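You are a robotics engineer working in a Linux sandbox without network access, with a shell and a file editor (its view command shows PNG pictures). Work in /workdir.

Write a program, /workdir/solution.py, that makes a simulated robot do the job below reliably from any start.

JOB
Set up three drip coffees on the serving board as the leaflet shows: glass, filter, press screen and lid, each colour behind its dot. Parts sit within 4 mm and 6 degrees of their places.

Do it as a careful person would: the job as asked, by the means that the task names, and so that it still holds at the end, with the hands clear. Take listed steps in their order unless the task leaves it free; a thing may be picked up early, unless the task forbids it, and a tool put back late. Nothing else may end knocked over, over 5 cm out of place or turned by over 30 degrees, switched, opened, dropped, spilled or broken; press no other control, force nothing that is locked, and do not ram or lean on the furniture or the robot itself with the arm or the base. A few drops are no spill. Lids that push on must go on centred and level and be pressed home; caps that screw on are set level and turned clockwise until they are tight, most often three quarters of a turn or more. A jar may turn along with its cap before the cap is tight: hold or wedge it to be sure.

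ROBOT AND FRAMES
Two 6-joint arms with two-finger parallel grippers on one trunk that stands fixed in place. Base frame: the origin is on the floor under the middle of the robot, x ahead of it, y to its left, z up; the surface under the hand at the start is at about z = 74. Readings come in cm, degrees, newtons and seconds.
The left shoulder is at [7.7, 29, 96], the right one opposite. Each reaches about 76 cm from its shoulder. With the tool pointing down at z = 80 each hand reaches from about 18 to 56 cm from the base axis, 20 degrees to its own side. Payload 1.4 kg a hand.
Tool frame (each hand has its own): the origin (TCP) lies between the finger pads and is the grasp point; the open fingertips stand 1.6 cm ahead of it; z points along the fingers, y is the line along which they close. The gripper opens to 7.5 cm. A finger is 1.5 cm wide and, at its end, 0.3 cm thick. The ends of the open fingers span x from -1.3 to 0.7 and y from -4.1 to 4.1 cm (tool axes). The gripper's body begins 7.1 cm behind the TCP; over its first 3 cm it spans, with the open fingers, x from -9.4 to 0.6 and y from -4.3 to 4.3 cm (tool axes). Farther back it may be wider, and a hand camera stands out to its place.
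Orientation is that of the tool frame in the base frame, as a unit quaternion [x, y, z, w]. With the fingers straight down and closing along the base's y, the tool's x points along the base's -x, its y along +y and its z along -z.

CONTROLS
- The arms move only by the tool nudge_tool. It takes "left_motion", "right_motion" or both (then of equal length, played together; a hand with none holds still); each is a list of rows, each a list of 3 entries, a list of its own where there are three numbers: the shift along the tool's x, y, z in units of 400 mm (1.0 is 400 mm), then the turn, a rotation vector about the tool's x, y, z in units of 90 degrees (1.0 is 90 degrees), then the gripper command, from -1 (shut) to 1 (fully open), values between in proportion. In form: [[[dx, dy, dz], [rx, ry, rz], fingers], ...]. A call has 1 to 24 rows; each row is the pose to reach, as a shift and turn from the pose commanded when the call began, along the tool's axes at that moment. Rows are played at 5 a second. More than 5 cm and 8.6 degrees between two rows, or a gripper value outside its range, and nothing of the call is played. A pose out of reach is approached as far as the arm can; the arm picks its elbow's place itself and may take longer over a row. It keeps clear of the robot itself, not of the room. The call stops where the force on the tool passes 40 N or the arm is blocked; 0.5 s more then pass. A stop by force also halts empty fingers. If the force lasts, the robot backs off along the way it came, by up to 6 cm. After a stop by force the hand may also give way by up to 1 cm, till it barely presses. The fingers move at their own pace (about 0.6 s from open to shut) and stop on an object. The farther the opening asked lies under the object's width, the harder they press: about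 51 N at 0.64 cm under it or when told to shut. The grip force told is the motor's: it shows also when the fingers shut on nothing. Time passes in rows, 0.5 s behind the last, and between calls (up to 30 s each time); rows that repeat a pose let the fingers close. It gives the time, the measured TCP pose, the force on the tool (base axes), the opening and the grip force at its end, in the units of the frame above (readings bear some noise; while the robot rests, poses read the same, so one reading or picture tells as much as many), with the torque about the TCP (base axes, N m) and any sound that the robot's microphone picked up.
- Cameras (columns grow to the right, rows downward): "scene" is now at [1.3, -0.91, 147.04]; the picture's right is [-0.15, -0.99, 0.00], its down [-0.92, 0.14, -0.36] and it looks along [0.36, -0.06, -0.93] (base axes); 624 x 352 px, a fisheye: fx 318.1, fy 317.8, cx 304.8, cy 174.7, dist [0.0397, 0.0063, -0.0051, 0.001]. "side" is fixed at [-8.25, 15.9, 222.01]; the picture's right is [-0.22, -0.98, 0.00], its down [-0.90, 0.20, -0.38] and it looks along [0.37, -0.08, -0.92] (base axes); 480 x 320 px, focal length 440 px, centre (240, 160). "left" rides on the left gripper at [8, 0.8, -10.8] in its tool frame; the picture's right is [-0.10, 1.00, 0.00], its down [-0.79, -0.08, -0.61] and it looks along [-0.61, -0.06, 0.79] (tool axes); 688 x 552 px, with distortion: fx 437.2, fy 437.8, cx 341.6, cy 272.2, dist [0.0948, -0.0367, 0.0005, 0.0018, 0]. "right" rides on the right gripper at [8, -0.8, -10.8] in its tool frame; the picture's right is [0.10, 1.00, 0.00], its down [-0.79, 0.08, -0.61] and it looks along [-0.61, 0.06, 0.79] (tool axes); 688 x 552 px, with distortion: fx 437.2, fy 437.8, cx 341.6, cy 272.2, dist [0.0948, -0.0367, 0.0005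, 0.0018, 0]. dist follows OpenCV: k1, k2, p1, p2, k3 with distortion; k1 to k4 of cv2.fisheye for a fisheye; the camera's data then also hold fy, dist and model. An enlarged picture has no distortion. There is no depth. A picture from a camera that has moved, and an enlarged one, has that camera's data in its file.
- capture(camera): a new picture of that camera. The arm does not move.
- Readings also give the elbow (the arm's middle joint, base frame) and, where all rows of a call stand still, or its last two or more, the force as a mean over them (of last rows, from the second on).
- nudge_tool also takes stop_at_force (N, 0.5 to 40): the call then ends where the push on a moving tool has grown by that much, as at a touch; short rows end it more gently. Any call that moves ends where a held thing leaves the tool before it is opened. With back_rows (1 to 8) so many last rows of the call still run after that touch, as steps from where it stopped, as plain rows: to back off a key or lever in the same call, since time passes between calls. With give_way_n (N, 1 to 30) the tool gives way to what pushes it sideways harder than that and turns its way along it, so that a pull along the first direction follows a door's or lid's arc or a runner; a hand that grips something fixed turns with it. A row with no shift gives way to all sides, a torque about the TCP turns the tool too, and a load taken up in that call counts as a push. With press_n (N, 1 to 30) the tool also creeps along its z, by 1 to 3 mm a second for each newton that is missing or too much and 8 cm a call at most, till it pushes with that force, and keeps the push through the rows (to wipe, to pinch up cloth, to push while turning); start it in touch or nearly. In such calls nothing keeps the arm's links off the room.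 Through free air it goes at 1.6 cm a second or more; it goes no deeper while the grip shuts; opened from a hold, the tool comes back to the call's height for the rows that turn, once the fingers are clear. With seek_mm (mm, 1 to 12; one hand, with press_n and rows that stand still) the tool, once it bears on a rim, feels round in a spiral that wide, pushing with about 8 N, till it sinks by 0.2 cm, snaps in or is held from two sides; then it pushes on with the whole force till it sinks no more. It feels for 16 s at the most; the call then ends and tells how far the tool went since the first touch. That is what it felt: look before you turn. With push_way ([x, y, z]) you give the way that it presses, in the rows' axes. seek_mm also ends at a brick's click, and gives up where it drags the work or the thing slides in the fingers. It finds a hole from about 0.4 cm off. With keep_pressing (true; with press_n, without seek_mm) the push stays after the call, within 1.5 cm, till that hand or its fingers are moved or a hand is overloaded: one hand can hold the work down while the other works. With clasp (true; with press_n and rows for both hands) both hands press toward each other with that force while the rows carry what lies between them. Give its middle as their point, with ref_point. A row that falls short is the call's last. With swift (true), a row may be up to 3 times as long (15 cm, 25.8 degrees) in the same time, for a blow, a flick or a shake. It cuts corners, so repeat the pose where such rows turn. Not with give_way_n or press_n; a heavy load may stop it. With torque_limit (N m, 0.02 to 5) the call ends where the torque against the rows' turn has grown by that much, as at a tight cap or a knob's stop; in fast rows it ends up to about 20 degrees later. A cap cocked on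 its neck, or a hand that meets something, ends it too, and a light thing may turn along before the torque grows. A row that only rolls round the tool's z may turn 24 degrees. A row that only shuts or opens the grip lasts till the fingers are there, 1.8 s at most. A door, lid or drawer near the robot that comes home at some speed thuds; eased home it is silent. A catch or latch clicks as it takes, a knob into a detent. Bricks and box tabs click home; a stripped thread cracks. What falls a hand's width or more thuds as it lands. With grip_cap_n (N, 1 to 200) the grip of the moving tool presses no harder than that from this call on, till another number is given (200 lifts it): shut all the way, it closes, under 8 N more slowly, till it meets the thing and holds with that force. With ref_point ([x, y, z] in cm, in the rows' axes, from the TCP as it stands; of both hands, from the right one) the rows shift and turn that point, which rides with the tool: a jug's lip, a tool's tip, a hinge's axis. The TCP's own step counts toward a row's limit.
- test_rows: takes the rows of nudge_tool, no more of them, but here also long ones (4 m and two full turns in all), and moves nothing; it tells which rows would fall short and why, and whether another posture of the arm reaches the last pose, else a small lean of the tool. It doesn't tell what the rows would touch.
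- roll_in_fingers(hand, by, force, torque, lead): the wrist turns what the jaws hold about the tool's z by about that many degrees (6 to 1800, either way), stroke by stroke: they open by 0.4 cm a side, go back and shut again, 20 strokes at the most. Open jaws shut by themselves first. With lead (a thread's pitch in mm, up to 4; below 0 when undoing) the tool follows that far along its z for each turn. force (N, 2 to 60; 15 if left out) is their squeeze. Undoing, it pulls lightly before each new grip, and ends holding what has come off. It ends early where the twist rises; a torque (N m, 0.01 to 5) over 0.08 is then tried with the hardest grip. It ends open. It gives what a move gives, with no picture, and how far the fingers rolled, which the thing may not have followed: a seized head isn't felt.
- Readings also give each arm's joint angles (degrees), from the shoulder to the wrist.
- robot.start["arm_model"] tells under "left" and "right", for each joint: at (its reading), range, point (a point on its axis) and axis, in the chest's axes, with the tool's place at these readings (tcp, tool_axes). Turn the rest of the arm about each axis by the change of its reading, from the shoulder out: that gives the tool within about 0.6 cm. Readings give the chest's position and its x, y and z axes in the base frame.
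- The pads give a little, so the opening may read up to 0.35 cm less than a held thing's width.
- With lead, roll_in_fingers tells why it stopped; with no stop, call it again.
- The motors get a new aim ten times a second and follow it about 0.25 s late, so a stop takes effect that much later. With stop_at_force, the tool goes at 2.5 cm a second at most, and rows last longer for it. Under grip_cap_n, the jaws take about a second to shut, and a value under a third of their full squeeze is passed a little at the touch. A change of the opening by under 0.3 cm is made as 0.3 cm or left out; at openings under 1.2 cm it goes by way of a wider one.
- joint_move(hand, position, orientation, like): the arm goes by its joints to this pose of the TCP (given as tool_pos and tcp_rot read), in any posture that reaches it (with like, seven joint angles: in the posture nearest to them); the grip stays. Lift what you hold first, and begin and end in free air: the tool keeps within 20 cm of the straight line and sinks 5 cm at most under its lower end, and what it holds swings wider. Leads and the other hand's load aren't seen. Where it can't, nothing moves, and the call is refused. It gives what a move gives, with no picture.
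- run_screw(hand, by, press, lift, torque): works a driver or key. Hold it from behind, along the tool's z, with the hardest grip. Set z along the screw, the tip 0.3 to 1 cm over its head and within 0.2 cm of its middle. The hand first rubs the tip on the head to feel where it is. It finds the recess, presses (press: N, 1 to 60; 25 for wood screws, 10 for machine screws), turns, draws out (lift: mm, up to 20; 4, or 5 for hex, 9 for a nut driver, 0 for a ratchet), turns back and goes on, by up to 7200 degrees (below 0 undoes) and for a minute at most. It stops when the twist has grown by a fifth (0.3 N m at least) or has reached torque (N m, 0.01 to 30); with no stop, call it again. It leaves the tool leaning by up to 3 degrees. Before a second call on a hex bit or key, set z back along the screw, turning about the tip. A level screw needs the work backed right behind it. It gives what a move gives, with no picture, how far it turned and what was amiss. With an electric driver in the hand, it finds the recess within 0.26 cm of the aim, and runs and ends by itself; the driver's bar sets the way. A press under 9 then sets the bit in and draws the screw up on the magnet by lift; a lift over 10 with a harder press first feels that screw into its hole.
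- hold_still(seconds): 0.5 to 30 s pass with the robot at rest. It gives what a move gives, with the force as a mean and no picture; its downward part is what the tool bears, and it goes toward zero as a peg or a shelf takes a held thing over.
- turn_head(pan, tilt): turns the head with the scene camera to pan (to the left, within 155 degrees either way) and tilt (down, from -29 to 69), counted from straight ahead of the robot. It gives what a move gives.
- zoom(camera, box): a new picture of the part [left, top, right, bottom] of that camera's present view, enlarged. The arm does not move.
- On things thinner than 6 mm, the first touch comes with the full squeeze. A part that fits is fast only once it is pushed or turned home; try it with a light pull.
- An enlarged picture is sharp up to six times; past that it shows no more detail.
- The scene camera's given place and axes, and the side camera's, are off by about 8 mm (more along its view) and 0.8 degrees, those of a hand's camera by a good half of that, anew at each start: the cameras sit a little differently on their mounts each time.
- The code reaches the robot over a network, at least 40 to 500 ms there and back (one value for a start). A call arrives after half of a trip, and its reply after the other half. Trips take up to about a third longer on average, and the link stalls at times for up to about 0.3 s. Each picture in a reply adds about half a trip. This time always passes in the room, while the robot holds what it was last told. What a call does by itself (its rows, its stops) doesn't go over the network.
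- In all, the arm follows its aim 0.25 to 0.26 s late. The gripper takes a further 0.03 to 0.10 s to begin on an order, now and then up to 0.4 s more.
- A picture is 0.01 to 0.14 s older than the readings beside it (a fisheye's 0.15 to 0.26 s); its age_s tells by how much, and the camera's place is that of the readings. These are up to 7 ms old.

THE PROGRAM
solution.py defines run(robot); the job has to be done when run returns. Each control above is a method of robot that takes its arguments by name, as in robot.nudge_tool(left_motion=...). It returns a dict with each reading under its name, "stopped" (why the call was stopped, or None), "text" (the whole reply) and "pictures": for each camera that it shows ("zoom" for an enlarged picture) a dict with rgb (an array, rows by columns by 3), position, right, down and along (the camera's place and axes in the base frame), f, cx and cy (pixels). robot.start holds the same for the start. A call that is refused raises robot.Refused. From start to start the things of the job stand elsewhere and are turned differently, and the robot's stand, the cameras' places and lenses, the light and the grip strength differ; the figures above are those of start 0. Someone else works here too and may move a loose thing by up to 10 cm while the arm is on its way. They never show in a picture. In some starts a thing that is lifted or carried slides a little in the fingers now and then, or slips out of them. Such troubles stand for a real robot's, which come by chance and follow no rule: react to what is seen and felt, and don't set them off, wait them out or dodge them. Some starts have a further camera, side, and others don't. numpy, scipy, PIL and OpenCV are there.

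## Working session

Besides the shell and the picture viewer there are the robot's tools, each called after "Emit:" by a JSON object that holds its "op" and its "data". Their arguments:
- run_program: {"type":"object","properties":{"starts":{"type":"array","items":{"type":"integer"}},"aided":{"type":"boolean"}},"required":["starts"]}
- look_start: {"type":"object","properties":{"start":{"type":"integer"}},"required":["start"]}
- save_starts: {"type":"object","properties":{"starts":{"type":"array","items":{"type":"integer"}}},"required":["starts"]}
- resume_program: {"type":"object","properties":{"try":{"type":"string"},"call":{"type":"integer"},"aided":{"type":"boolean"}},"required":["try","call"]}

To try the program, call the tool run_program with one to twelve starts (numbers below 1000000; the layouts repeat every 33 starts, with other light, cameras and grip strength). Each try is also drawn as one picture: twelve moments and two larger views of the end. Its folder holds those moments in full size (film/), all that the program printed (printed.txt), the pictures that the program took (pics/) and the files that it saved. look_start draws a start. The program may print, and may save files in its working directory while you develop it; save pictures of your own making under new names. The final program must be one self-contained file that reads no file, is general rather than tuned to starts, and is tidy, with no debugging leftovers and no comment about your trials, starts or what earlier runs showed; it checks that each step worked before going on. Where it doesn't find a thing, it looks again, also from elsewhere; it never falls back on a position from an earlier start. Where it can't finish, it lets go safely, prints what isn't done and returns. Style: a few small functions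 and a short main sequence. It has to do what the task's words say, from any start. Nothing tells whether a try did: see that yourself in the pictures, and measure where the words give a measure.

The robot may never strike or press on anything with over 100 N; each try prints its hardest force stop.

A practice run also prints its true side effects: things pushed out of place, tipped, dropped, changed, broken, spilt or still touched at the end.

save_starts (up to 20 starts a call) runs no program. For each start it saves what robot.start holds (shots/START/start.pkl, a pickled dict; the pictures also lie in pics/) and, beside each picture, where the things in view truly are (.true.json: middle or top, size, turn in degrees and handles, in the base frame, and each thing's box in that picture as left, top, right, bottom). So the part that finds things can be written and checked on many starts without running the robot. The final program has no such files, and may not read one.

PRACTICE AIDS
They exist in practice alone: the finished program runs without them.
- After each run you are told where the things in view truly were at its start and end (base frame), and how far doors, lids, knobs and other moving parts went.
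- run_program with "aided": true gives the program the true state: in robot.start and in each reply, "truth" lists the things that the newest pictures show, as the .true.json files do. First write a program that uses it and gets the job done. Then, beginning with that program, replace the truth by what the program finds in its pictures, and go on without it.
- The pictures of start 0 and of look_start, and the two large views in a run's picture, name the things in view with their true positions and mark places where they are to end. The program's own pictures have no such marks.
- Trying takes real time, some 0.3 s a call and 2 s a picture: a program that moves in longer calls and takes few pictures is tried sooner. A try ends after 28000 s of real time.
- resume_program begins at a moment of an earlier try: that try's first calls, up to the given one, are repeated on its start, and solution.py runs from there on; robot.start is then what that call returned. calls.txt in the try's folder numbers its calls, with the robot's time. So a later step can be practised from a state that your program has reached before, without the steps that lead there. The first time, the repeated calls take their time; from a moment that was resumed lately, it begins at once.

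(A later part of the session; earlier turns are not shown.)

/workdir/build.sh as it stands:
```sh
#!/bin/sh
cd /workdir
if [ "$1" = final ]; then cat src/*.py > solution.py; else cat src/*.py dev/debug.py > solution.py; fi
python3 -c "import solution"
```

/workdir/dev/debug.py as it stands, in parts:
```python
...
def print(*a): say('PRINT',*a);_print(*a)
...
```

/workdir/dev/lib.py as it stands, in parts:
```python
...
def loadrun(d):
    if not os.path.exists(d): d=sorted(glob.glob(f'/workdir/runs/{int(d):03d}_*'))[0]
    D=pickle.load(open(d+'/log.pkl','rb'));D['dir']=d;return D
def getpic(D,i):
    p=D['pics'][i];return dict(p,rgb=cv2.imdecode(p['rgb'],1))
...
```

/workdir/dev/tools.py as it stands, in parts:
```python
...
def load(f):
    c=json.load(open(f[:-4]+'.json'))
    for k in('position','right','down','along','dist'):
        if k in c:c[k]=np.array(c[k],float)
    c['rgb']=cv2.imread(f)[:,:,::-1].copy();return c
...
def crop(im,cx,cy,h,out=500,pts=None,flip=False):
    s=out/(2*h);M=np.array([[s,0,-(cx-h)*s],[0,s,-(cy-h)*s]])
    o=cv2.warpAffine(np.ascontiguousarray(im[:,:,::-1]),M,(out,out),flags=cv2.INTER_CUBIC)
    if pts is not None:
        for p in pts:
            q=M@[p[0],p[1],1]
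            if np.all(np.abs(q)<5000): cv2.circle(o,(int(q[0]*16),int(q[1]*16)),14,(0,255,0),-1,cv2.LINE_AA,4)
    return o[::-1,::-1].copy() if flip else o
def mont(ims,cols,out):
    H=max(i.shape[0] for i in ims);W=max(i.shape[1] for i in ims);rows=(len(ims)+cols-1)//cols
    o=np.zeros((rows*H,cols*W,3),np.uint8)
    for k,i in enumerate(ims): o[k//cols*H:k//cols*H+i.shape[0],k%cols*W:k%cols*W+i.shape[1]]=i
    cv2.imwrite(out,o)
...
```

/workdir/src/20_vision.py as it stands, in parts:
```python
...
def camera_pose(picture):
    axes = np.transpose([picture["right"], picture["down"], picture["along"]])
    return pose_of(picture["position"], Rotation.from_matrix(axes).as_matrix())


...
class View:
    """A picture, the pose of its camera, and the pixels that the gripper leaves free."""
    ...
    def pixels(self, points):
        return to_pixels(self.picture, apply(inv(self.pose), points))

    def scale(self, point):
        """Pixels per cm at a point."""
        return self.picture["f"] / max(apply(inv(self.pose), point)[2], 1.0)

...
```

Emit:
{"op": "run_program", "data": {"starts": [142,143,144,145,146,147,148,149,150,151,152,153]}}

```text
start 142: the program ran to its end; ended at 556 s after 311 calls; force stops 0; side effects: none; picture: runs/053_start142/film.png
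truly, at the start (base frame, cm): coffee glass middle [41.9, 14.6, 77.8], turned 135.0 degrees; coffee filter middle [33.1, 29.1, 76.9], turned -94.0 degrees; press screen middle [37.0, -23.6, 75.6], turned -81.0 degrees; filter lid middle [45.1, -47.6, 75.4], turned -71.0 degrees; coffee glass middle [57.5, 12.8, 77.8], turned -170.0 degrees; coffee filter middle [55.1, 23.9, 76.9], turned -180.0 degrees; press screen middle [49.4, -28.5, 75.6], turned 125.0 degrees; filter lid middle [62.1, -41.6, 75.4], turned -126.0 degrees; coffee glass middle [45.7, 24.6, 77.8], turned -86.0 degrees; coffee filter middle [67.7, 30.9, 76.9], turned -83.0 degrees; press screen middle [32.3, -36.4, 75.6], turned 160.0 degrees; filter lid middle [63.3, -53.8, 75.4], turned -110.0 degrees; serving board middle [48.7, -8.0, 75.1], turned -90.0 degrees
truly, at the end (base frame, cm): coffee glass middle [49.9, -18.5, 79.0], turned 99.0 degrees; coffee filter middle [49.8, 2.5, 85.0], turned -123.0 degrees; press screen middle [49.8, 2.7, 86.1], turned -61.0 degrees; filter lid middle [49.9, 2.4, 88.7], turned -6.0 degrees; coffee glass middle [49.8, 2.5, 79.0], turned 176.0 degrees; coffee filter middle [49.7, -8.1, 85.0], turned 146.0 degrees; press screen middle [49.9, -18.6, 86.1], turned 89.0 degrees; filter lid middle [49.6, -8.1, 88.7], turned -89.0 degrees; coffee glass middle [49.8, -8.0, 79.0], turned -117.0 degrees; coffee filter middle [49.9, -18.6, 85.0], turned -164.0 degrees; press screen middle [49.7, -8.1, 86.1], turned -159.0 degrees; filter lid middle [49.8, -18.6, 88.7], turned -75.0 degrees

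start 143: the program ran to its end; ended at 503 s after 281 calls; force stops 0; side effects: none; picture: runs/053_start143/film.png
truly, at the start (base frame, cm): coffee glass middle [46.4, 24.0, 77.8], turned -102.0 degrees; coffee filter middle [34.0, 46.2, 76.9], turned -66.0 degrees; press screen middle [32.8, -11.8, 75.6], turned -76.0 degrees; filter lid middle [42.3, -42.5, 75.4], turned 0.0 degrees; coffee glass middle [59.8, 21.3, 77.8], turned -76.0 degrees; coffee filter middle [59.2, 33.1, 76.9], turned -59.0 degrees; press screen middle [46.4, -21.8, 75.6], turned 67.0 degrees; filter lid middle [55.1, -23.7, 75.4], turned 108.0 degrees; coffee glass middle [45.2, 32.7, 77.8], turned -84.0 degrees; coffee filter middle [52.1, 47.1, 76.9], turned -62.0 degrees; press screen middle [42.0, -31.7, 75.6], turned -54.0 degrees; filter lid middle [53.8, -39.6, 75.4], turned -97.0 degrees; serving board middle [48.7, 2.0, 75.1], turned -90.0 degrees
truly, at the end (base frame, cm): coffee glass middle [49.7, 12.4, 79.0], turned -116.0 degrees; coffee filter middle [49.6, 12.5, 85.0], turned -119.0 degrees; press screen middle [49.6, 12.6, 86.1], turned -41.0 degrees; filter lid middle [49.6, 12.7, 88.7], turned 61.0 degrees; coffee glass middle [49.6, -8.4, 79.0], turned -133.0 degrees; coffee filter middle [49.8, 2.1, 85.0], turned -95.0 degrees; press screen middle [49.8, 2.0, 86.1], turned 88.0 degrees; filter lid middle [49.8, 2.1, 88.7], turned 140.0 degrees; coffee glass middle [49.8, 2.1, 79.0], turned -85.0 degrees; coffee filter middle [49.6, -8.4, 85.0], turned -135.0 degrees; press screen middle [49.8, -8.4, 86.1], turned -26.0 degrees; filter lid middle [49.7, -8.3, 88.7], turned -59.0 degrees

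start 144: the program ran to its end; ended at 482 s after 276 calls; force stops 0; side effects: none; picture: runs/053_start144/film.png
truly, at the start (base frame, cm): coffee glass middle [35.0, 25.1, 77.8], turned -81.0 degrees; coffee filter middle [42.0, 44.7, 76.9], turned -71.0 degrees; press screen middle [45.4, -19.3, 75.6], turned 122.0 degrees; filter lid middle [35.9, -36.6, 75.4], turned -104.0 degrees; coffee glass middle [51.0, 23.3, 77.8], turned -79.0 degrees; coffee filter middle [61.6, 34.9, 76.9], turned -90.0 degrees; press screen middle [52.9, -19.5, 75.6], turned -88.0 degrees; filter lid middle [56.7, -29.7, 75.4], turned -63.0 degrees; coffee glass middle [45.6, 32.5, 77.8], turned -71.0 degrees; coffee filter middle [55.4, 49.4, 76.9], turned -66.0 degrees; press screen middle [41.0, -27.9, 75.6], turned -59.0 degrees; filter lid middle [66.1, -31.8, 75.4], turned -62.0 degrees
truly, at the end (base frame, cm): coffee glass middle [49.7, -8.6, 79.0], turned -113.0 degrees; coffee filter middle [49.6, 12.5, 85.0], turned -114.0 degrees; press screen middle [49.6, -8.4, 86.1], turned 133.0 degrees; filter lid middle [49.6, 12.6, 88.7], turned -49.0 degrees; coffee glass middle [49.5, 12.5, 79.0], turned -93.0 degrees; coffee filter middle [49.7, 2.0, 85.0], turned -127.0 degrees; press screen middle [49.5, 2.1, 86.1], turned -66.0 degrees; filter lid middle [49.6, 2.1, 88.7], turned -27.0 degrees; coffee glass middle [49.8, 2.1, 79.0], turned -107.0 degrees; coffee filter middle [49.6, -8.5, 85.0], turned -154.0 degrees; press screen middle [49.8, 12.5, 86.1], turned -19.0 degrees; filter lid middle [49.6, -8.4, 88.7], turned -34.0 degrees

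start 145: the program ran to its end; ended at 584 s after 324 calls; force stops 0; side effects: none; picture: runs/053_start145/film.png
truly, at the start (base frame, cm): coffee glass middle [42.5, 15.2, 77.8], turned -106.0 degrees; coffee filter middle [35.5, 38.6, 76.9], turned 21.0 degrees; press screen middle [43.7, -31.7, 75.6], turned -83.0 degrees; filter lid middle [32.7, -43.3, 75.4], turned -95.0 degrees; coffee glass middle [55.4, 13.8, 77.8], turned -73.0 degrees; coffee filter middle [65.5, 23.9, 76.9], turned -70.0 degrees; press screen middle [59.6, -24.4, 75.6], turned 176.0 degrees; filter lid middle [49.1, -40.8, 75.4], turned -65.0 degrees; coffee glass middle [39.7, 23.5, 77.8], turned -94.0 degrees; coffee filter middle [61.9, 35.5, 76.9], turned -74.0 degrees; press screen middle [50.9, -31.2, 75.6], turned -110.0 degrees; filter lid middle [66.8, -46.3, 75.4], turned -90.0 degrees
truly, at the end (base frame, cm): coffee glass middle [49.7, -18.6, 79.0], turned -154.0 degrees; coffee filter middle [49.6, 2.6, 85.0], turned -29.0 degrees; press screen middle [49.6, -8.0, 86.1], turned -53.0 degrees; filter lid middle [49.6, 2.6, 88.7], turned -33.0 degrees; coffee glass middle [49.7, 2.6, 79.0], turned -87.0 degrees; coffee filter middle [49.7, -7.9, 85.0], turned -104.0 degrees; press screen middle [50.0, -18.6, 86.1], turned -178.0 degrees; filter lid middle [49.6, -7.9, 88.7], turned -23.0 degrees; coffee glass middle [49.7, -8.0, 79.0], turned -124.0 degrees; coffee filter middle [49.8, -18.6, 85.0], turned -161.0 degrees; press screen middle [49.6, 2.5, 86.1], turned -72.0 degrees; filter lid middle [49.8, -18.5, 88.7], turned -59.0 degrees

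start 146: the program ran to its end; ended at 563 s after 170 calls; force stops 0; side effects: none; picture: runs/053_start146/film.png
truly, at the start (base frame, cm): coffee glass middle [31.0, 12.1, 77.8], turned -6.0 degrees; coffee filter middle [36.7, 35.7, 76.9], turned -51.0 degrees; press screen middle [41.2, -31.4, 75.6], turned -90.0 degrees; filter lid middle [45.5, -40.0, 75.4], turned -108.0 degrees; coffee glass middle [56.8, 14.7, 77.8], turned -68.0 degrees; coffee filter middle [52.1, 26.1, 76.9], turned -100.0 degrees; press screen middle [58.7, -28.6, 75.6], turned -72.0 degrees; filter lid middle [67.8, -32.8, 75.4], turned -86.0 degrees; coffee glass middle [38.7, 21.5, 77.8], turned -58.0 degrees; coffee filter middle [65.6, 31.4, 76.9], turned -94.0 degrees; press screen middle [48.7, -29.7, 75.6], turned -83.0 degrees; filter lid middle [48.7, -54.9, 75.4], turned -56.0 degrees
truly, at the end (base frame, cm): coffee glass middle [49.9, -18.6, 79.0], turned -52.0 degrees; coffee filter middle [36.7, 35.7, 76.9], turned -51.0 degrees; press screen middle [41.2, -31.4, 75.6], turned -90.0 degrees; filter lid middle [45.5, -40.0, 75.4], turned -108.0 degrees; coffee glass middle [49.3, 0.8, 78.6], turned -20.0 degrees; coffee filter middle [52.1, 26.1, 76.9], turned -100.0 degrees; press screen middle [58.7, -28.6, 75.6], turned -72.0 degrees; filter lid middle [67.8, -32.8, 75.4], turned -86.0 degrees; coffee glass middle [49.7, -8.2, 79.0], turned -82.0 degrees; coffee filter middle [65.6, 31.4, 76.9], turned -94.0 degrees; press screen middle [48.7, -29.7, 75.6], turned -83.0 degrees; filter lid middle [48.7, -54.9, 75.4], turned -56.0 degrees
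Looking again: the left arm did not get there (stopped in row 8 (left hand): the held thing left the tool; the commanded pose is now the measured one).
Looking again: no glass is found within reach.
Looking again: the glass is not where it was.
Looking again: no glass is found within reach.
Looking again: the glass is not where it was.
Looking again: the glass is not where it was.
Looking again: no glass is found within reach.
Not done: glass, red filter, screen, red lid, yellow filter, screen, yellow lid, blue filter, screen, blue lid

start 147: the program ran to its end; ended at 490 s after 287 calls; force stops 0; side effects: none; picture: runs/053_start147/film.png
truly, at the start (base frame, cm): coffee glass middle [33.0, 20.4, 77.8], turned 177.0 degrees; coffee filter middle [40.9, 55.2, 76.9], turned -103.0 degrees; press screen middle [40.1, -8.8, 75.6], turned -68.0 degrees; filter lid middle [41.0, -34.5, 75.4], turned -108.0 degrees; coffee glass middle [57.1, 34.0, 77.8], turned -23.0 degrees; coffee filter middle [54.9, 44.1, 76.9], turned -90.0 degrees; press screen middle [60.4, -7.7, 75.6], turned -85.0 degrees; filter lid middle [62.2, -19.8, 75.4], turned -91.0 degrees; coffee glass middle [44.3, 41.0, 77.8], turned -103.0 degrees; coffee filter middle [53.7, 55.6, 76.9], turned -112.0 degrees; press screen middle [46.8, -21.0, 75.6], turned -81.0 degrees; filter lid middle [54.3, -33.4, 75.4], turned -28.0 degrees; serving board middle [48.7, 12.0, 75.1], turned -90.0 degrees; leaflet middle [76.5, 18.8, 87.3], turned -99.0 degrees
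truly, at the end (base frame, cm): coffee glass middle [49.7, 1.4, 79.0], turned 164.0 degrees; coffee filter middle [49.7, 22.5, 85.0], turned -149.0 degrees; press screen middle [49.6, 22.6, 86.1], turned -29.0 degrees; filter lid middle [49.7, 22.6, 88.7], turned -16.0 degrees; coffee glass middle [49.7, 11.9, 79.0], turned -50.0 degrees; coffee filter middle [49.7, 12.0, 85.0], turned -128.0 degrees; press screen middle [49.5, 1.5, 86.1], turned -72.0 degrees; filter lid middle [49.8, 12.0, 88.7], turned -58.0 degrees; coffee glass middle [49.7, 22.4, 79.0], turned -129.0 degrees; coffee filter middle [49.6, 1.5, 85.0], turned -174.0 degrees; press screen middle [49.8, 11.9, 86.1], turned -49.0 degrees; filter lid middle [49.6, 1.6, 88.7], turned 11.0 degrees

start 148: the program ran to its end; ended at 483 s after 302 calls; force stops 0; side effects: none; picture: runs/053_start148/film.png
truly, at the start (base frame, cm): coffee glass middle [39.2, 15.0, 77.8], turned -74.0 degrees; coffee filter middle [33.7, 28.0, 76.9], turned -107.0 degrees; press screen middle [46.0, -31.9, 75.6], turned -72.0 degrees; filter lid middle [42.3, -50.1, 75.4], turned -89.0 degrees; coffee glass middle [54.4, 14.4, 77.8], turned -116.0 degrees; coffee filter middle [66.4, 18.8, 76.9], turned -64.0 degrees; press screen middle [61.0, -18.6, 75.6], turned -56.0 degrees; filter lid middle [51.3, -40.1, 75.4], turned -107.0 degrees; coffee glass middle [45.4, 24.7, 77.8], turned -65.0 degrees; coffee filter middle [66.8, 35.8, 76.9], turned 46.0 degrees; press screen middle [34.4, -31.2, 75.6], turned -69.0 degrees; filter lid middle [53.7, -55.1, 75.4], turned -111.0 degrees; serving board middle [48.7, -8.0, 75.1], turned -90.0 degrees
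truly, at the end (base frame, cm): coffee glass middle [49.8, -18.5, 79.0], turned -113.0 degrees; coffee filter middle [49.7, 2.5, 85.0], turned -135.0 degrees; press screen middle [49.8, 2.4, 86.1], turned -32.0 degrees; filter lid middle [49.9, 2.4, 88.7], turned -15.0 degrees; coffee glass middle [49.6, 2.5, 79.0], turned -131.0 degrees; coffee filter middle [49.5, -7.9, 85.0], turned -96.0 degrees; press screen middle [49.7, -18.5, 86.1], turned -77.0 degrees; filter lid middle [49.6, -8.0, 88.7], turned -69.0 degrees; coffee glass middle [49.5, -8.0, 79.0], turned -99.0 degrees; coffee filter middle [49.6, -18.6, 85.0], turned -8.0 degrees; press screen middle [49.6, -8.0, 86.1], turned -40.0 degrees; filter lid middle [49.5, -18.5, 88.7], turned -67.0 degrees
Looking again: the glass is not where it was.

start 149: the program ran to its end; ended at 672 s after 334 calls; force stops 0; side effects: none; picture: runs/053_start149/film.png
truly, at the start (base frame, cm): coffee glass middle [39.7, 16.0, 77.8], turned -29.0 degrees; coffee filter middle [39.2, 43.3, 76.9], turned -89.0 degrees; press screen middle [36.7, -3.1, 75.6], turned -94.0 degrees; filter lid middle [46.7, -29.0, 75.4], turned -107.0 degrees; coffee glass middle [49.5, 28.5, 77.8], turned -87.0 degrees; coffee filter middle [70.6, 37.4, 76.9], turned -111.0 degrees; press screen middle [49.2, -14.3, 75.6], turned -68.0 degrees; filter lid middle [64.9, -27.1, 75.4], turned -72.0 degrees; coffee glass middle [50.7, 38.2, 77.8], turned -94.0 degrees; coffee filter middle [68.9, 53.2, 76.9], turned -120.0 degrees; press screen middle [58.4, -16.3, 75.6], turned -62.0 degrees; filter lid middle [67.8, -37.3, 75.4], turned -63.0 degrees; serving board middle [53.7, 7.0, 75.1], turned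 -90.0 degrees
truly, at the end (base frame, cm): coffee glass middle [54.6, -3.4, 79.0], turned -55.0 degrees; coffee filter middle [54.8, 17.6, 85.0], turned -126.0 degrees; press screen middle [54.9, 17.6, 86.1], turned -60.0 degrees; filter lid middle [54.8, 17.5, 88.7], turned -29.0 degrees; coffee glass middle [54.6, 7.1, 79.0], turned -113.0 degrees; coffee filter middle [54.7, 7.0, 85.0], turned -143.0 degrees; press screen middle [54.7, 6.9, 86.1], turned -60.0 degrees; filter lid middle [54.7, 6.9, 88.7], turned -30.0 degrees; coffee glass middle [54.7, 17.6, 79.0], turned -119.0 degrees; coffee filter middle [54.7, -3.4, 85.0], turned 153.0 degrees; press screen middle [54.6, -3.5, 86.1], turned -48.0 degrees; filter lid middle [54.7, -3.4, 88.7], turned -24.0 degrees

start 150: the program ran to its end; ended at 480 s after 297 calls; force stops 0; side effects: none; picture: runs/053_start150/film.png
truly, at the start (base frame, cm): coffee glass middle [45.1, 19.2, 77.8], turned -123.0 degrees; coffee filter middle [50.4, 33.3, 76.9], turned -103.0 degrees; press screen middle [38.4, -14.2, 75.6], turned -76.0 degrees; filter lid middle [47.1, -46.4, 75.4], turned -58.0 degrees; coffee glass middle [59.0, 19.7, 77.8], turned 170.0 degrees; coffee filter middle [63.8, 30.7, 76.9], turned -85.0 degrees; press screen middle [58.5, -25.7, 75.6], turned 112.0 degrees; filter lid middle [55.8, -35.3, 75.4], turned -91.0 degrees; coffee glass middle [40.4, 31.5, 77.8], turned 163.0 degrees; coffee filter middle [52.4, 44.9, 76.9], turned -62.0 degrees; press screen middle [48.7, -33.2, 75.6], turned -93.0 degrees; filter lid middle [69.5, -40.1, 75.4], turned -73.0 degrees
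truly, at the end (base frame, cm): coffee glass middle [54.8, -13.5, 79.0], turned -154.0 degrees; coffee filter middle [54.6, 7.5, 85.0], turned -132.0 degrees; press screen middle [54.7, 7.6, 86.1], turned -47.0 degrees; filter lid middle [54.6, 7.5, 88.7], turned 0.0 degrees; coffee glass middle [54.7, -3.1, 79.0], turned 148.0 degrees; coffee filter middle [54.7, -2.9, 85.0], turned -143.0 degrees; press screen middle [54.7, -13.5, 86.1], turned 125.0 degrees; filter lid middle [54.7, -3.0, 88.7], turned -56.0 degrees; coffee glass middle [54.7, 7.5, 79.0], turned 137.0 degrees; coffee filter middle [54.7, -13.6, 85.0], turned -155.0 degrees; press screen middle [54.6, -3.0, 86.1], turned -61.0 degrees; filter lid middle [54.7, -13.5, 88.7], turned -46.0 degrees

start 151: the program ran to its end; ended at 441 s after 282 calls; force stops 0; side effects: none; picture: runs/053_start151/film.png
truly, at the start (base frame, cm): coffee glass middle [34.0, 12.1, 77.8], turned 20.0 degrees; coffee filter middle [42.7, 42.4, 76.9], turned -66.0 degrees; press screen middle [36.3, -11.2, 75.6], turned -85.0 degrees; filter lid middle [35.2, -42.3, 75.4], turned -68.0 degrees; coffee glass middle [42.4, 24.1, 77.8], turned -83.0 degrees; coffee filter middle [63.5, 33.4, 76.9], turned -92.0 degrees; press screen middle [44.3, -19.3, 75.6], turned -112.0 degrees; filter lid middle [66.4, -28.3, 75.4], turned -63.0 degrees; coffee glass middle [35.9, 32.1, 77.8], turned -81.0 degrees; coffee filter middle [63.4, 46.6, 76.9], turned -114.0 degrees; press screen middle [43.1, -28.2, 75.6], turned -88.0 degrees; filter lid middle [44.9, -42.2, 75.4], turned -53.0 degrees; serving board middle [48.7, 2.0, 75.1], turned -90.0 degrees
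truly, at the end (base frame, cm): coffee glass middle [49.7, -8.5, 79.0], turned -7.0 degrees; coffee filter middle [49.7, 12.5, 85.0], turned -106.0 degrees; press screen middle [49.7, 12.4, 86.1], turned -53.0 degrees; filter lid middle [49.7, 12.5, 88.7], turned 1.0 degrees; coffee glass middle [49.7, 12.3, 79.0], turned -95.0 degrees; coffee filter middle [49.7, 1.9, 85.0], turned -127.0 degrees; press screen middle [49.8, -8.5, 86.1], turned -101.0 degrees; filter lid middle [49.7, 2.0, 88.7], turned -30.0 degrees; coffee glass middle [49.7, 1.9, 79.0], turned -116.0 degrees; coffee filter middle [49.7, -8.5, 85.0], turned -172.0 degrees; press screen middle [49.6, 2.0, 86.1], turned -54.0 degrees; filter lid middle [49.8, -8.5, 88.7], turned -8.0 degrees

start 152: the program ran to its end; ended at 473 s after 295 calls; force stops 0; side effects: none; picture: runs/053_start152/film.png
truly, at the start (base frame, cm): coffee glass middle [33.3, 22.1, 77.8], turned -117.0 degrees; coffee filter middle [45.9, 36.5, 76.9], turned -81.0 degrees; press screen middle [35.0, -14.7, 75.6], turned -163.0 degrees; filter lid middle [43.7, -43.2, 75.4], turned -93.0 degrees; coffee glass middle [64.1, 22.8, 77.8], turned -115.0 degrees; coffee filter middle [65.7, 33.4, 76.9], turned -65.0 degrees; press screen middle [53.2, -18.6, 75.6], turned -116.0 degrees; filter lid middle [55.5, -29.6, 75.4], turned -96.0 degrees; coffee glass middle [35.1, 31.6, 77.8], turned -57.0 degrees; coffee filter middle [50.1, 48.1, 76.9], turned -178.0 degrees; press screen middle [47.4, -26.9, 75.6], turned -96.0 degrees; filter lid middle [61.6, -39.7, 75.4], turned -29.0 degrees
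truly, at the end (base frame, cm): coffee glass middle [49.8, -8.5, 79.0], turned -149.0 degrees; coffee filter middle [49.6, 12.4, 85.0], turned -111.0 degrees; press screen middle [49.6, 12.3, 86.1], turned -128.0 degrees; filter lid middle [49.6, 12.5, 88.7], turned -29.0 degrees; coffee glass middle [49.7, 12.4, 79.0], turned -130.0 degrees; coffee filter middle [49.7, 2.1, 85.0], turned -114.0 degrees; press screen middle [49.5, -8.5, 86.1], turned -104.0 degrees; filter lid middle [49.6, 2.1, 88.7], turned -62.0 degrees; coffee glass middle [49.6, 2.1, 79.0], turned -90.0 degrees; coffee filter middle [49.7, -8.5, 85.0], turned 119.0 degrees; press screen middle [49.6, 2.0, 86.1], turned -68.0 degrees; filter lid middle [49.7, -8.5, 88.7], turned 10.0 degrees

start 153: the program ran to its end; ended at 478 s after 292 calls; force stops 0; side effects: none; picture: runs/053_start153/film.png
truly, at the start (base frame, cm): coffee glass middle [36.3, 14.6, 77.8], turned -89.0 degrees; coffee filter middle [44.8, 44.3, 76.9], turned -70.0 degrees; press screen middle [41.4, -18.1, 75.6], turned -104.0 degrees; filter lid middle [40.8, -42.4, 75.4], turned -66.0 degrees; coffee glass middle [53.3, 24.7, 77.8], turned -94.0 degrees; coffee filter middle [64.4, 32.7, 76.9], turned -123.0 degrees; press screen middle [54.8, -20.2, 75.6], turned -71.0 degrees; filter lid middle [61.9, -29.4, 75.4], turned -83.0 degrees; coffee glass middle [44.4, 29.8, 77.8], turned -101.0 degrees; coffee filter middle [58.3, 48.2, 76.9], turned -107.0 degrees; press screen middle [45.4, -32.3, 75.6], turned -119.0 degrees; filter lid middle [60.3, -38.3, 75.4], turned -82.0 degrees
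truly, at the end (base frame, cm): coffee glass middle [49.9, -8.5, 79.0], turned -123.0 degrees; coffee filter middle [49.8, 12.4, 85.0], turned -113.0 degrees; press screen middle [49.8, 12.5, 86.1], turned -72.0 degrees; filter lid middle [49.8, 12.5, 88.7], turned 1.0 degrees; coffee glass middle [49.9, 12.4, 79.0], turned -109.0 degrees; coffee filter middle [49.7, 2.0, 85.0], turned -159.0 degrees; press screen middle [49.7, -8.5, 86.1], turned -57.0 degrees; filter lid middle [49.7, 2.0, 88.7], turned -50.0 degrees; coffee glass middle [49.8, 1.8, 79.0], turned -137.0 degrees; coffee filter middle [49.8, -8.5, 85.0], turned 168.0 degrees; press screen middle [49.6, 2.0, 86.1], turned -79.0 degrees; filter lid middle [49.7, -8.4, 88.7], turned -47.0 degrees
```

View /workdir/runs/053_start146/film.png

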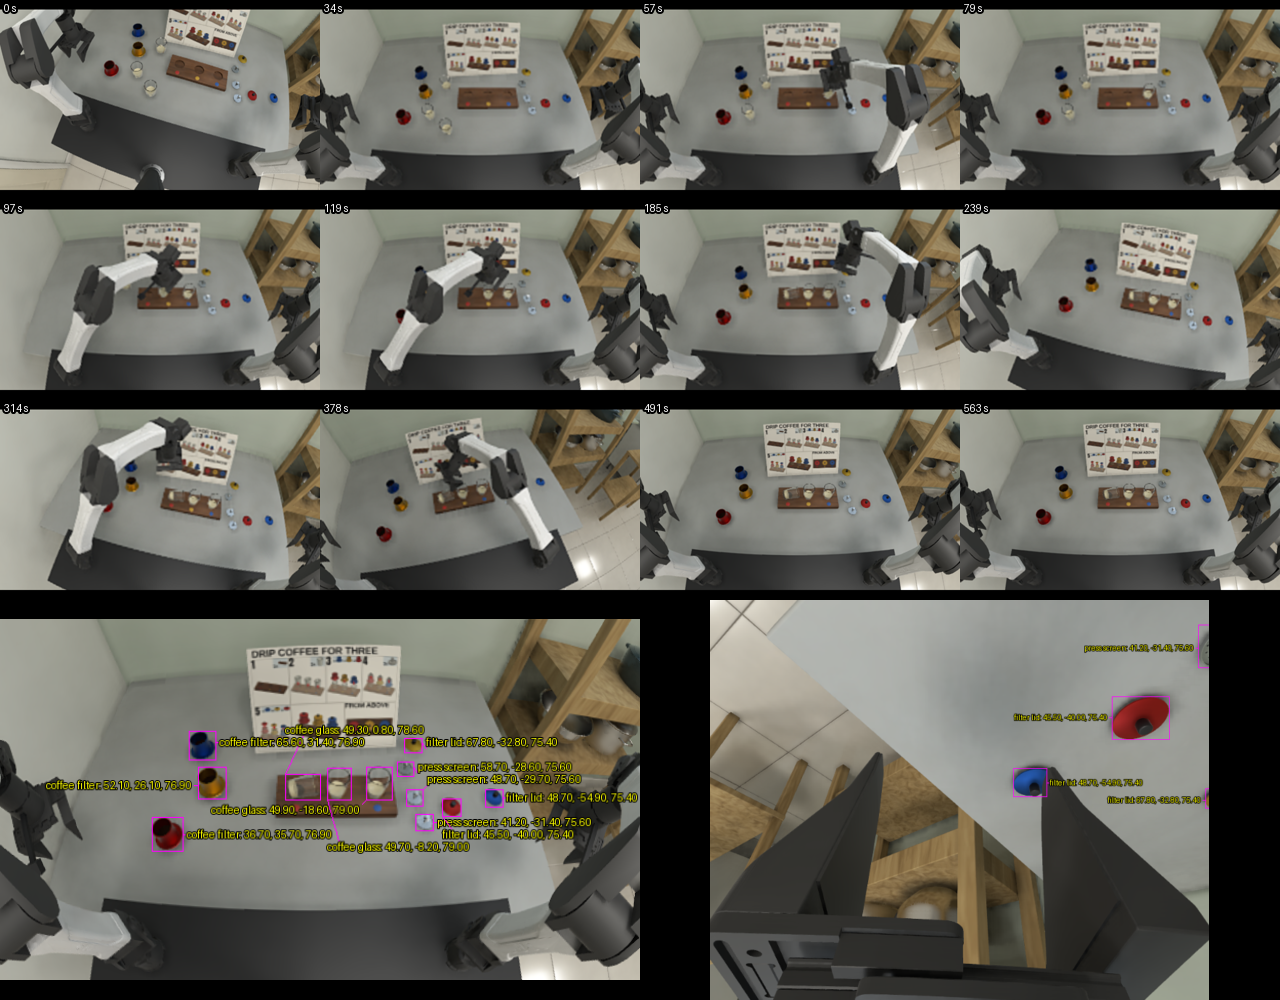

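```bash
cd /workdir; cp solution.py tmp/final_053.py; ls runs/053_start146 runs/053_start146/pics | head -80; cut -c1-150 runs/053_start146/calls.txt | sed -n 50,110p
```

```text
runs/053_start146:
calls.txt
film
film.png
pics
printed.txt
solution.py

runs/053_start146/pics:
000_left.json
000_left.png
000_right.json
000_right.png
000_scene.json
000_scene.png
000_side.json
000_side.png
003_left.json
003_left.png
006_right.json
006_right.png
008_scene.json
008_scene.png
009_zoom.json
009_zoom.png
010_zoom.json
010_zoom.png
011_zoom.json
011_zoom.png
017_right.json
017_right.png
019_right.json
019_right.png
028_right.json
028_right.png
030_right.json
030_right.png
034_right.json
034_right.png
040_right.json
040_right.png
045_left.json
045_left.png
048_left.json
048_left.png
055_left.json
055_left.png
057_left.json
057_left.png
067_left.json
067_left.png
073_left.json
073_left.png
076_left.json
076_left.png
079_left.json
079_left.png
089_zoom.json
089_zoom.png
090_zoom.json
090_zoom.png
091_zoom.json
091_zoom.png
094_right.json
094_right.png
099_left.json
099_left.png
103_scene.json
103_scene.png
104_zoom.json
104_zoom.png
105_zoom.json
105_zoom.png
106_zoom.json
106_zoom.png
112_right.json
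112_right.png
116_right.json
116_right.png
119_zoom.json
50 110.7 s nudge_tool
51 111.9 s nudge_tool
52 113.6 s nudge_tool
53 113.9 s capture
54 115.6 s nudge_tool
55 117.6 s nudge_tool
56 119.3 s nudge_tool
57 121.2 s nudge_tool
58 121.5 s capture
59 122.5 s test_rows
60 125.6 s nudge_tool
61 125.9 s capture
62 129.1 s nudge_tool
63 129.4 s capture
64 131.5 s nudge_tool
65 134.3 s nudge_tool
66 135.8 s nudge_tool
67 139.0 s nudge_tool
68 141.0 s nudge_tool
69 146.7 s nudge_tool
70 147.8 s nudge_tool
71 148.1 s zoom
72 148.6 s zoom
73 149.2 s zoom
74 185.0 s nudge_tool
75 185.3 s capture
76 192.3 s nudge_tool
77 193.3 s nudge_tool
78 199.0 s nudge_tool
79 199.3 s capture
80 206.5 s nudge_tool
81 207.6 s nudge_tool
82 209.1 s turn_head
83 209.4 s capture
84 209.9 s zoom
85 210.4 s zoom
86 210.9 s zoom
87 238.9 s test_rows
88 239.2 s test_rows
89 244.9 s nudge_tool
90 246.5 s nudge_tool
91 246.9 s capture
92 251.9 s test_rows
93 253.4 s nudge_tool
94 253.7 s capture
95 260.0 s nudge_tool
96 262.1 s nudge_tool
97 262.4 s zoom
98 262.9 s zoom
99 263.4 s zoom
100 296.5 s nudge_tool
101 296.8 s capture
102 299.5 s nudge_tool
103 299.9 s capture
104 307.1 s nudge_tool
105 308.1 s nudge_tool
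106 313.8 s nudge_tool
107 314.1 s capture
108 321.4 s nudge_tool
109 322.5 s nudge_tool
110 324.1 s turn_head
```

```bash
cd /workdir; ./build.sh; echo ok
```

```text
ok
```

Emit:
{"op": "resume_program", "data": {"try": "053_start146", "call": 70}}

```text
start 146: the program ran to its end; ended at 581 s after 101 calls; force stops 0; side effects: none; picture: runs/054_start146/film.png
truly, at the start (base frame, cm): coffee glass middle [31.0, 12.1, 77.8], turned -6.0 degrees; coffee filter middle [36.7, 35.7, 76.9], turned -51.0 degrees; press screen middle [41.2, -31.4, 75.6], turned -90.0 degrees; filter lid middle [45.5, -40.0, 75.4], turned -108.0 degrees; coffee glass middle [56.8, 14.7, 77.8], turned -68.0 degrees; coffee filter middle [52.1, 26.1, 76.9], turned -100.0 degrees; press screen middle [58.7, -28.6, 75.6], turned -72.0 degrees; filter lid middle [67.8, -32.8, 75.4], turned -86.0 degrees; coffee glass middle [38.7, 21.5, 77.8], turned -58.0 degrees; coffee filter middle [65.6, 31.4, 76.9], turned -94.0 degrees; press screen middle [48.7, -29.7, 75.6], turned -83.0 degrees; filter lid middle [48.7, -54.9, 75.4], turned -56.0 degrees
truly, at the end (base frame, cm): coffee glass middle [49.9, -18.6, 79.0], turned -52.0 degrees; coffee filter middle [36.7, 35.7, 76.9], turned -51.0 degrees; press screen middle [41.2, -31.4, 75.6], turned -90.0 degrees; filter lid middle [45.5, -40.0, 75.4], turned -108.0 degrees; coffee glass middle [49.3, 0.8, 78.6], turned -20.0 degrees; coffee filter middle [52.1, 26.1, 76.9], turned -100.0 degrees; press screen middle [58.7, -28.6, 75.6], turned -72.0 degrees; filter lid middle [67.8, -32.8, 75.4], turned -86.0 degrees; coffee glass middle [49.7, -8.2, 79.0], turned -82.0 degrees; coffee filter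 middle [65.6, 31.4, 76.9], turned -94.0 degrees; press screen middle [48.7, -29.7, 75.6], turned -83.0 degrees; filter lid middle [48.7, -54.9, 75.4], turned -56.0 degrees
Looking again: no glass is found within reach.
Looking again: no glass is found within reach.
Looking again: no glass is found within reach.
Looking again: no glass is found within reach.
Looking again: no glass is found within reach.
Looking again: no glass is found within reach.
Looking again: no glass is found within reach.
Not done: glass, red filter, screen, red lid, yellow filter, screen, yellow lid, blue filter, screen, blue lid
calls 101 pics 45 cpu 201
```

```bash
cd /workdir; grep -vE "seen_at|find_board|rows" runs/054_start146/out.txt | cut -c1-170 | head -70; python3 - <<'E'
exec(open('/workdir/dev/lib.py').read())
D=loadrun('runs/054_start146');ims=[]
for i,p in enumerate(D['pics']):
    print(i,p['call'],p['rgb'].shape,np.round(p['position']), 'dist' in p, end=' | ')
E
```

```text
      fit0 calibrate fingers share 0.68 m 0.65 [-0.2  -0.37 -0.05] [-0.  -0.9  0.2]
      fit1 calibrate fingers share 0.65 m 0.64 [-0.1   0.41  0.1 ] [-0.1 -0.1 -0. ]
SURVEY [49.08 -7.86 74.  ] [0, 1, 1] [array([-0.14, -0.27]), array([0.08, 0.04])] missing [('glass', '')] off-table []
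      fit30 sight glass share 0.49 m 0.48 [-0.27 -0.84 -0.66] [-1.8  1.8 -1.8]
        err [0.17 0.26 0.2 ] [ 1.8 -1.8  1.8] 
      fit31 sight glass share 0.46 m 0.45 [ 0.81 -0.42  1.65] [-2.3  0.   3.3]
        err [ 0.3  -0.53 -0.89] [ 2.3 -0.  -3.3] 
PRINT Looking again: no glass is found within reach.
SURVEY [49.06 -7.9  73.98] [0, 1, 1] [array([-0.13, -0.27]), array([0.07, 0.03])] missing [('glass', '')] off-table []
      fit61 sight glass share 0.50 m 0.50 [ 0.01 -0.03  0.11] [-0.  -0.1  0. ]
        err [0.19 0.27 0.07] [ 1.9 -1.7  1.8] 
      fit62 sight glass share 0.52 m 0.52 [-0.05  0.05  0.06] [ 0.1  0.2 -0.1]
        err [ 0.22 -0.52 -0.98] [ 2.1 -0.2 -3.2] 
PRINT Looking again: no glass is found within reach.
SURVEY [49.23 -7.67 74.05] [0, 1, 1] [array([-0.13, -0.15]), array([0.07, 0.01])] missing [('glass', '')] off-table []
      fit92 sight glass share 0.51 m 0.51 [-0.17 -0.21 -0.09] [-0.2  0.1  0.2]
        err [0.27 0.4  0.1 ] [ 2.1 -1.8  1.6] 
      fit93 sight glass share 0.49 m 0.49 [-0.15 -0.16 -0.14] [0.3 0.1 0.1]
        err [ 0.39 -0.23 -0.96] [ 1.8 -0.3 -3.3] 
PRINT Looking again: no glass is found within reach.
SURVEY [49.23 -7.67 74.05] [0, 1, 1] [array([-0.13, -0.15]), array([ 0.07, -0.  ])] missing [('glass', '')] off-table []
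      fit123 sight glass share 0.51 m 0.51 [-0.   -0.04  0.05] [-0.  -0.1 -0. ]
        err [0.32 0.44 0.04] [ 2.1 -1.7  1.6] 
      fit124 sight glass share 0.51 m 0.51 [ 0.03 -0.06  0.02] [ 0.   0.  -0.1]
        err [0.31 0.52 0.02] [ 2.1 -1.7  1.7] 
      fit125 sight glass share 0.48 m 0.48 [ 0.04 -0.04  0.07] [-0.3 -0.4  0.1]
        err [ 0.52 -0.31 -0.95] [ 2.1  0.1 -3.4] 
PRINT Looking again: no glass is found within reach.
SURVEY [48.87 -8.07 73.9 ] [0, 1, 1] [array([-0.19, -0.28]), array([0.07, 0.07])] missing [('glass', '')] off-table []
      fit155 sight glass share 0.50 m 0.50 [0.29 0.35 0.11] [-0.1  0.3 -0.3]
        err [ 0.02 -0.69 -1.01] [ 2.2 -0.2 -3.1] 
      fit156 sight glass share 0.50 m 0.50 [0.3  0.54 0.07] [ 0.3  0.1 -0.2]
        err [0.02 0.11 0.07] [ 1.7 -1.8  1.9] 
      fit157 sight glass share 0.48 m 0.48 [0.05 0.03 0.09] [-0.2 -0.   0. ]
        err [-0.   -0.79 -1.03] [ 2.4 -0.2 -3.2] 
PRINT Looking again: no glass is found within reach.
SURVEY [48.86 -8.07 73.91] [0, 1, 1] [array([-0.18, -0.28]), array([0.07, 0.07])] missing [('glass', '')] off-table []
      fit187 sight glass share 0.50 m 0.50 [ 0.03 -0.02  0.02] [ 0.  0. -0.]
        err [0.01 0.15 0.05] [ 1.7 -1.8  2. ] 
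      fit188 sight glass share 0.50 m 0.50 [-0.    0.02 -0.03] [-0.  0.  0.]
        err [-0.01  0.12  0.08] [ 1.7 -1.9  1.9] 
      fit189 sight glass share 0.49 m 0.49 [-0.01  0.05 -0.07] [ 0.4  0.3 -0.1]
        err [-0.13 -0.68 -1.1 ] [ 2.  -0.5 -3.1] 
PRINT Looking again: no glass is found within reach.
SURVEY [49.04 -7.89 74.  ] [0, 1, 1] [array([-0.13, -0.26]), array([0.07, 0.03])] missing [('glass', '')] off-table []
      fit219 sight glass share 0.50 m 0.50 [-0.09 -0.19  0.05] [-0.7 -0.5  0.3]
        err [ 0.21 -0.76 -0.95] [ 2.6 -0.  -3.3] 
      fit220 sight glass share 0.51 m 0.51 [-0.22 -0.19 -0.16] [-0.3  0.   0.2]
        err [0.15 0.2  0.16] [ 2.  -1.9  1.8] 
      fit221 sight glass share 0.49 m 0.49 [-0.03 -0.07 -0.02] [-0.3 -0.2  0.1]
        err [ 0.31 -0.8  -0.84] [ 2.9  0.1 -3.4] 
PRINT Looking again: no glass is found within reach.
PRINT Not done: glass, red filter, screen, red lid, yellow filter, screen, yellow lid, blue filter, screen, blue lid
0 2 (114809,) [ 15.  41. 108.] True | 1 4 (105873,) [ 15. -43. 107.] True | 2 6 (109966,) [  3.   0. 148.] True | 3 7 (188706,) [  3.   0. 148.] False | 4 8 (166938,) [  3.   0. 148.] False | 5 9 (183447,) [  3.   0. 148.] False | 6 11 (123974,) [ 48. -35. 106.] True | 7 15 (137695,) [ 48.  19. 106.] True | 8 18 (189152,) [  3.   0. 148.] False | 9 19 (165867,) [  3.   0. 148.] False | 10 20 (183009,) [  3.   0. 148.] False | 11 22 (119758,) [ 48. -35. 106.] True | 12 26 (141146,) [ 47.  19. 106.] True | 13 30 (109968,) [  3.   2. 148.] True | 14 31 (197896,) [  3.   2. 148.] False | 15 32 (165510,) [  3.   2. 148.] False | 16 33 (185865,) [  3.   2. 148.] False | 17 35 (121318,) [ 48. -34. 106.] True | 18 39 (136993,) [ 47.  20. 106.] True | 19 42 (198007,) [  3.   2. 148.] False | 20 43 (165634,) [  3.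   2. 148.] False | 21 44 (185545,) [  3.   2. 148.] False | 22 46 (121671,) [ 48. -34. 106.] True | 23 48 (121082,) [ 48. -35. 106.] True | 24 52 (138446,) [ 47.  19. 106.] True | 25 56 (110950,) [  3.  -2. 148.] True | 26 57 (192874,) [  3.  -2. 148.] False | 27 58 (168367,) [  3.  -2. 148.] False | 28 59 (185249,) [  3.  -2. 148.] False | 29 61 (140895,) [ 47.  19. 106.] True | 30 65 (121260,) [ 47. -35. 106.] True | 31 69 (141572,) [ 47.  19. 106.] True | 32 72 (192780,) [  3.  -2. 148.] False | 33 73 (168454,) [  3.  -2. 148.] False | 34 74 (185438,) [  3.  -2. 148.] False | 35 76 (122190,) [ 48. -35. 106.] True | 36 78 (122162,) [ 48. -35. 106.] True | 37 82 (138928,) [ 47.  20. 106.] True | 38 86 (110181,) [  3.  -0. 148.] True | 39 87 (189102,) [  3.  -0. 148.] False | 40 88 (165780,) [  3.  -0. 148.] False | 41 89 (182978,) [  3.  -0. 148.] False | 42 91 (141102,) [ 48.  20. 106.] True | 43 95 (122516,) [ 48. -34. 106.] True | 44 99 (139369,) [ 47.  20. 106.] True | 
```

```bash
cd /workdir; python3 - <<'E'
exec(open('/workdir/dev/lib.py').read())
D=loadrun('runs/054_start146');ims=[]
for i in (3,14,26,7,6):
    p=getpic(D,i);v=View(p,camera_pose(p));c=np.array([49.6,0,78.6])
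    ims.append(crop(p['rgb'],*v.pixels(c),10*v.scale(c),440,np.zeros((0,2)),'dist' in p))
D=loadrun('runs/051_start9');S=pickle.load(open('runs/051_start9/set.pkl','rb'));p=getpic(D,S[0]['pics'][0]);v=View(p,S[0]['poses'][0]);c=np.array([48.5,0,78.7])
ims.append(crop(p['rgb'],*v.pixels(c),10*v.scale(c),440,np.zeros((0,2)),False))
mont(ims,3,'/workdir/tmp/m.png')
E
```

```text
(no output)
```

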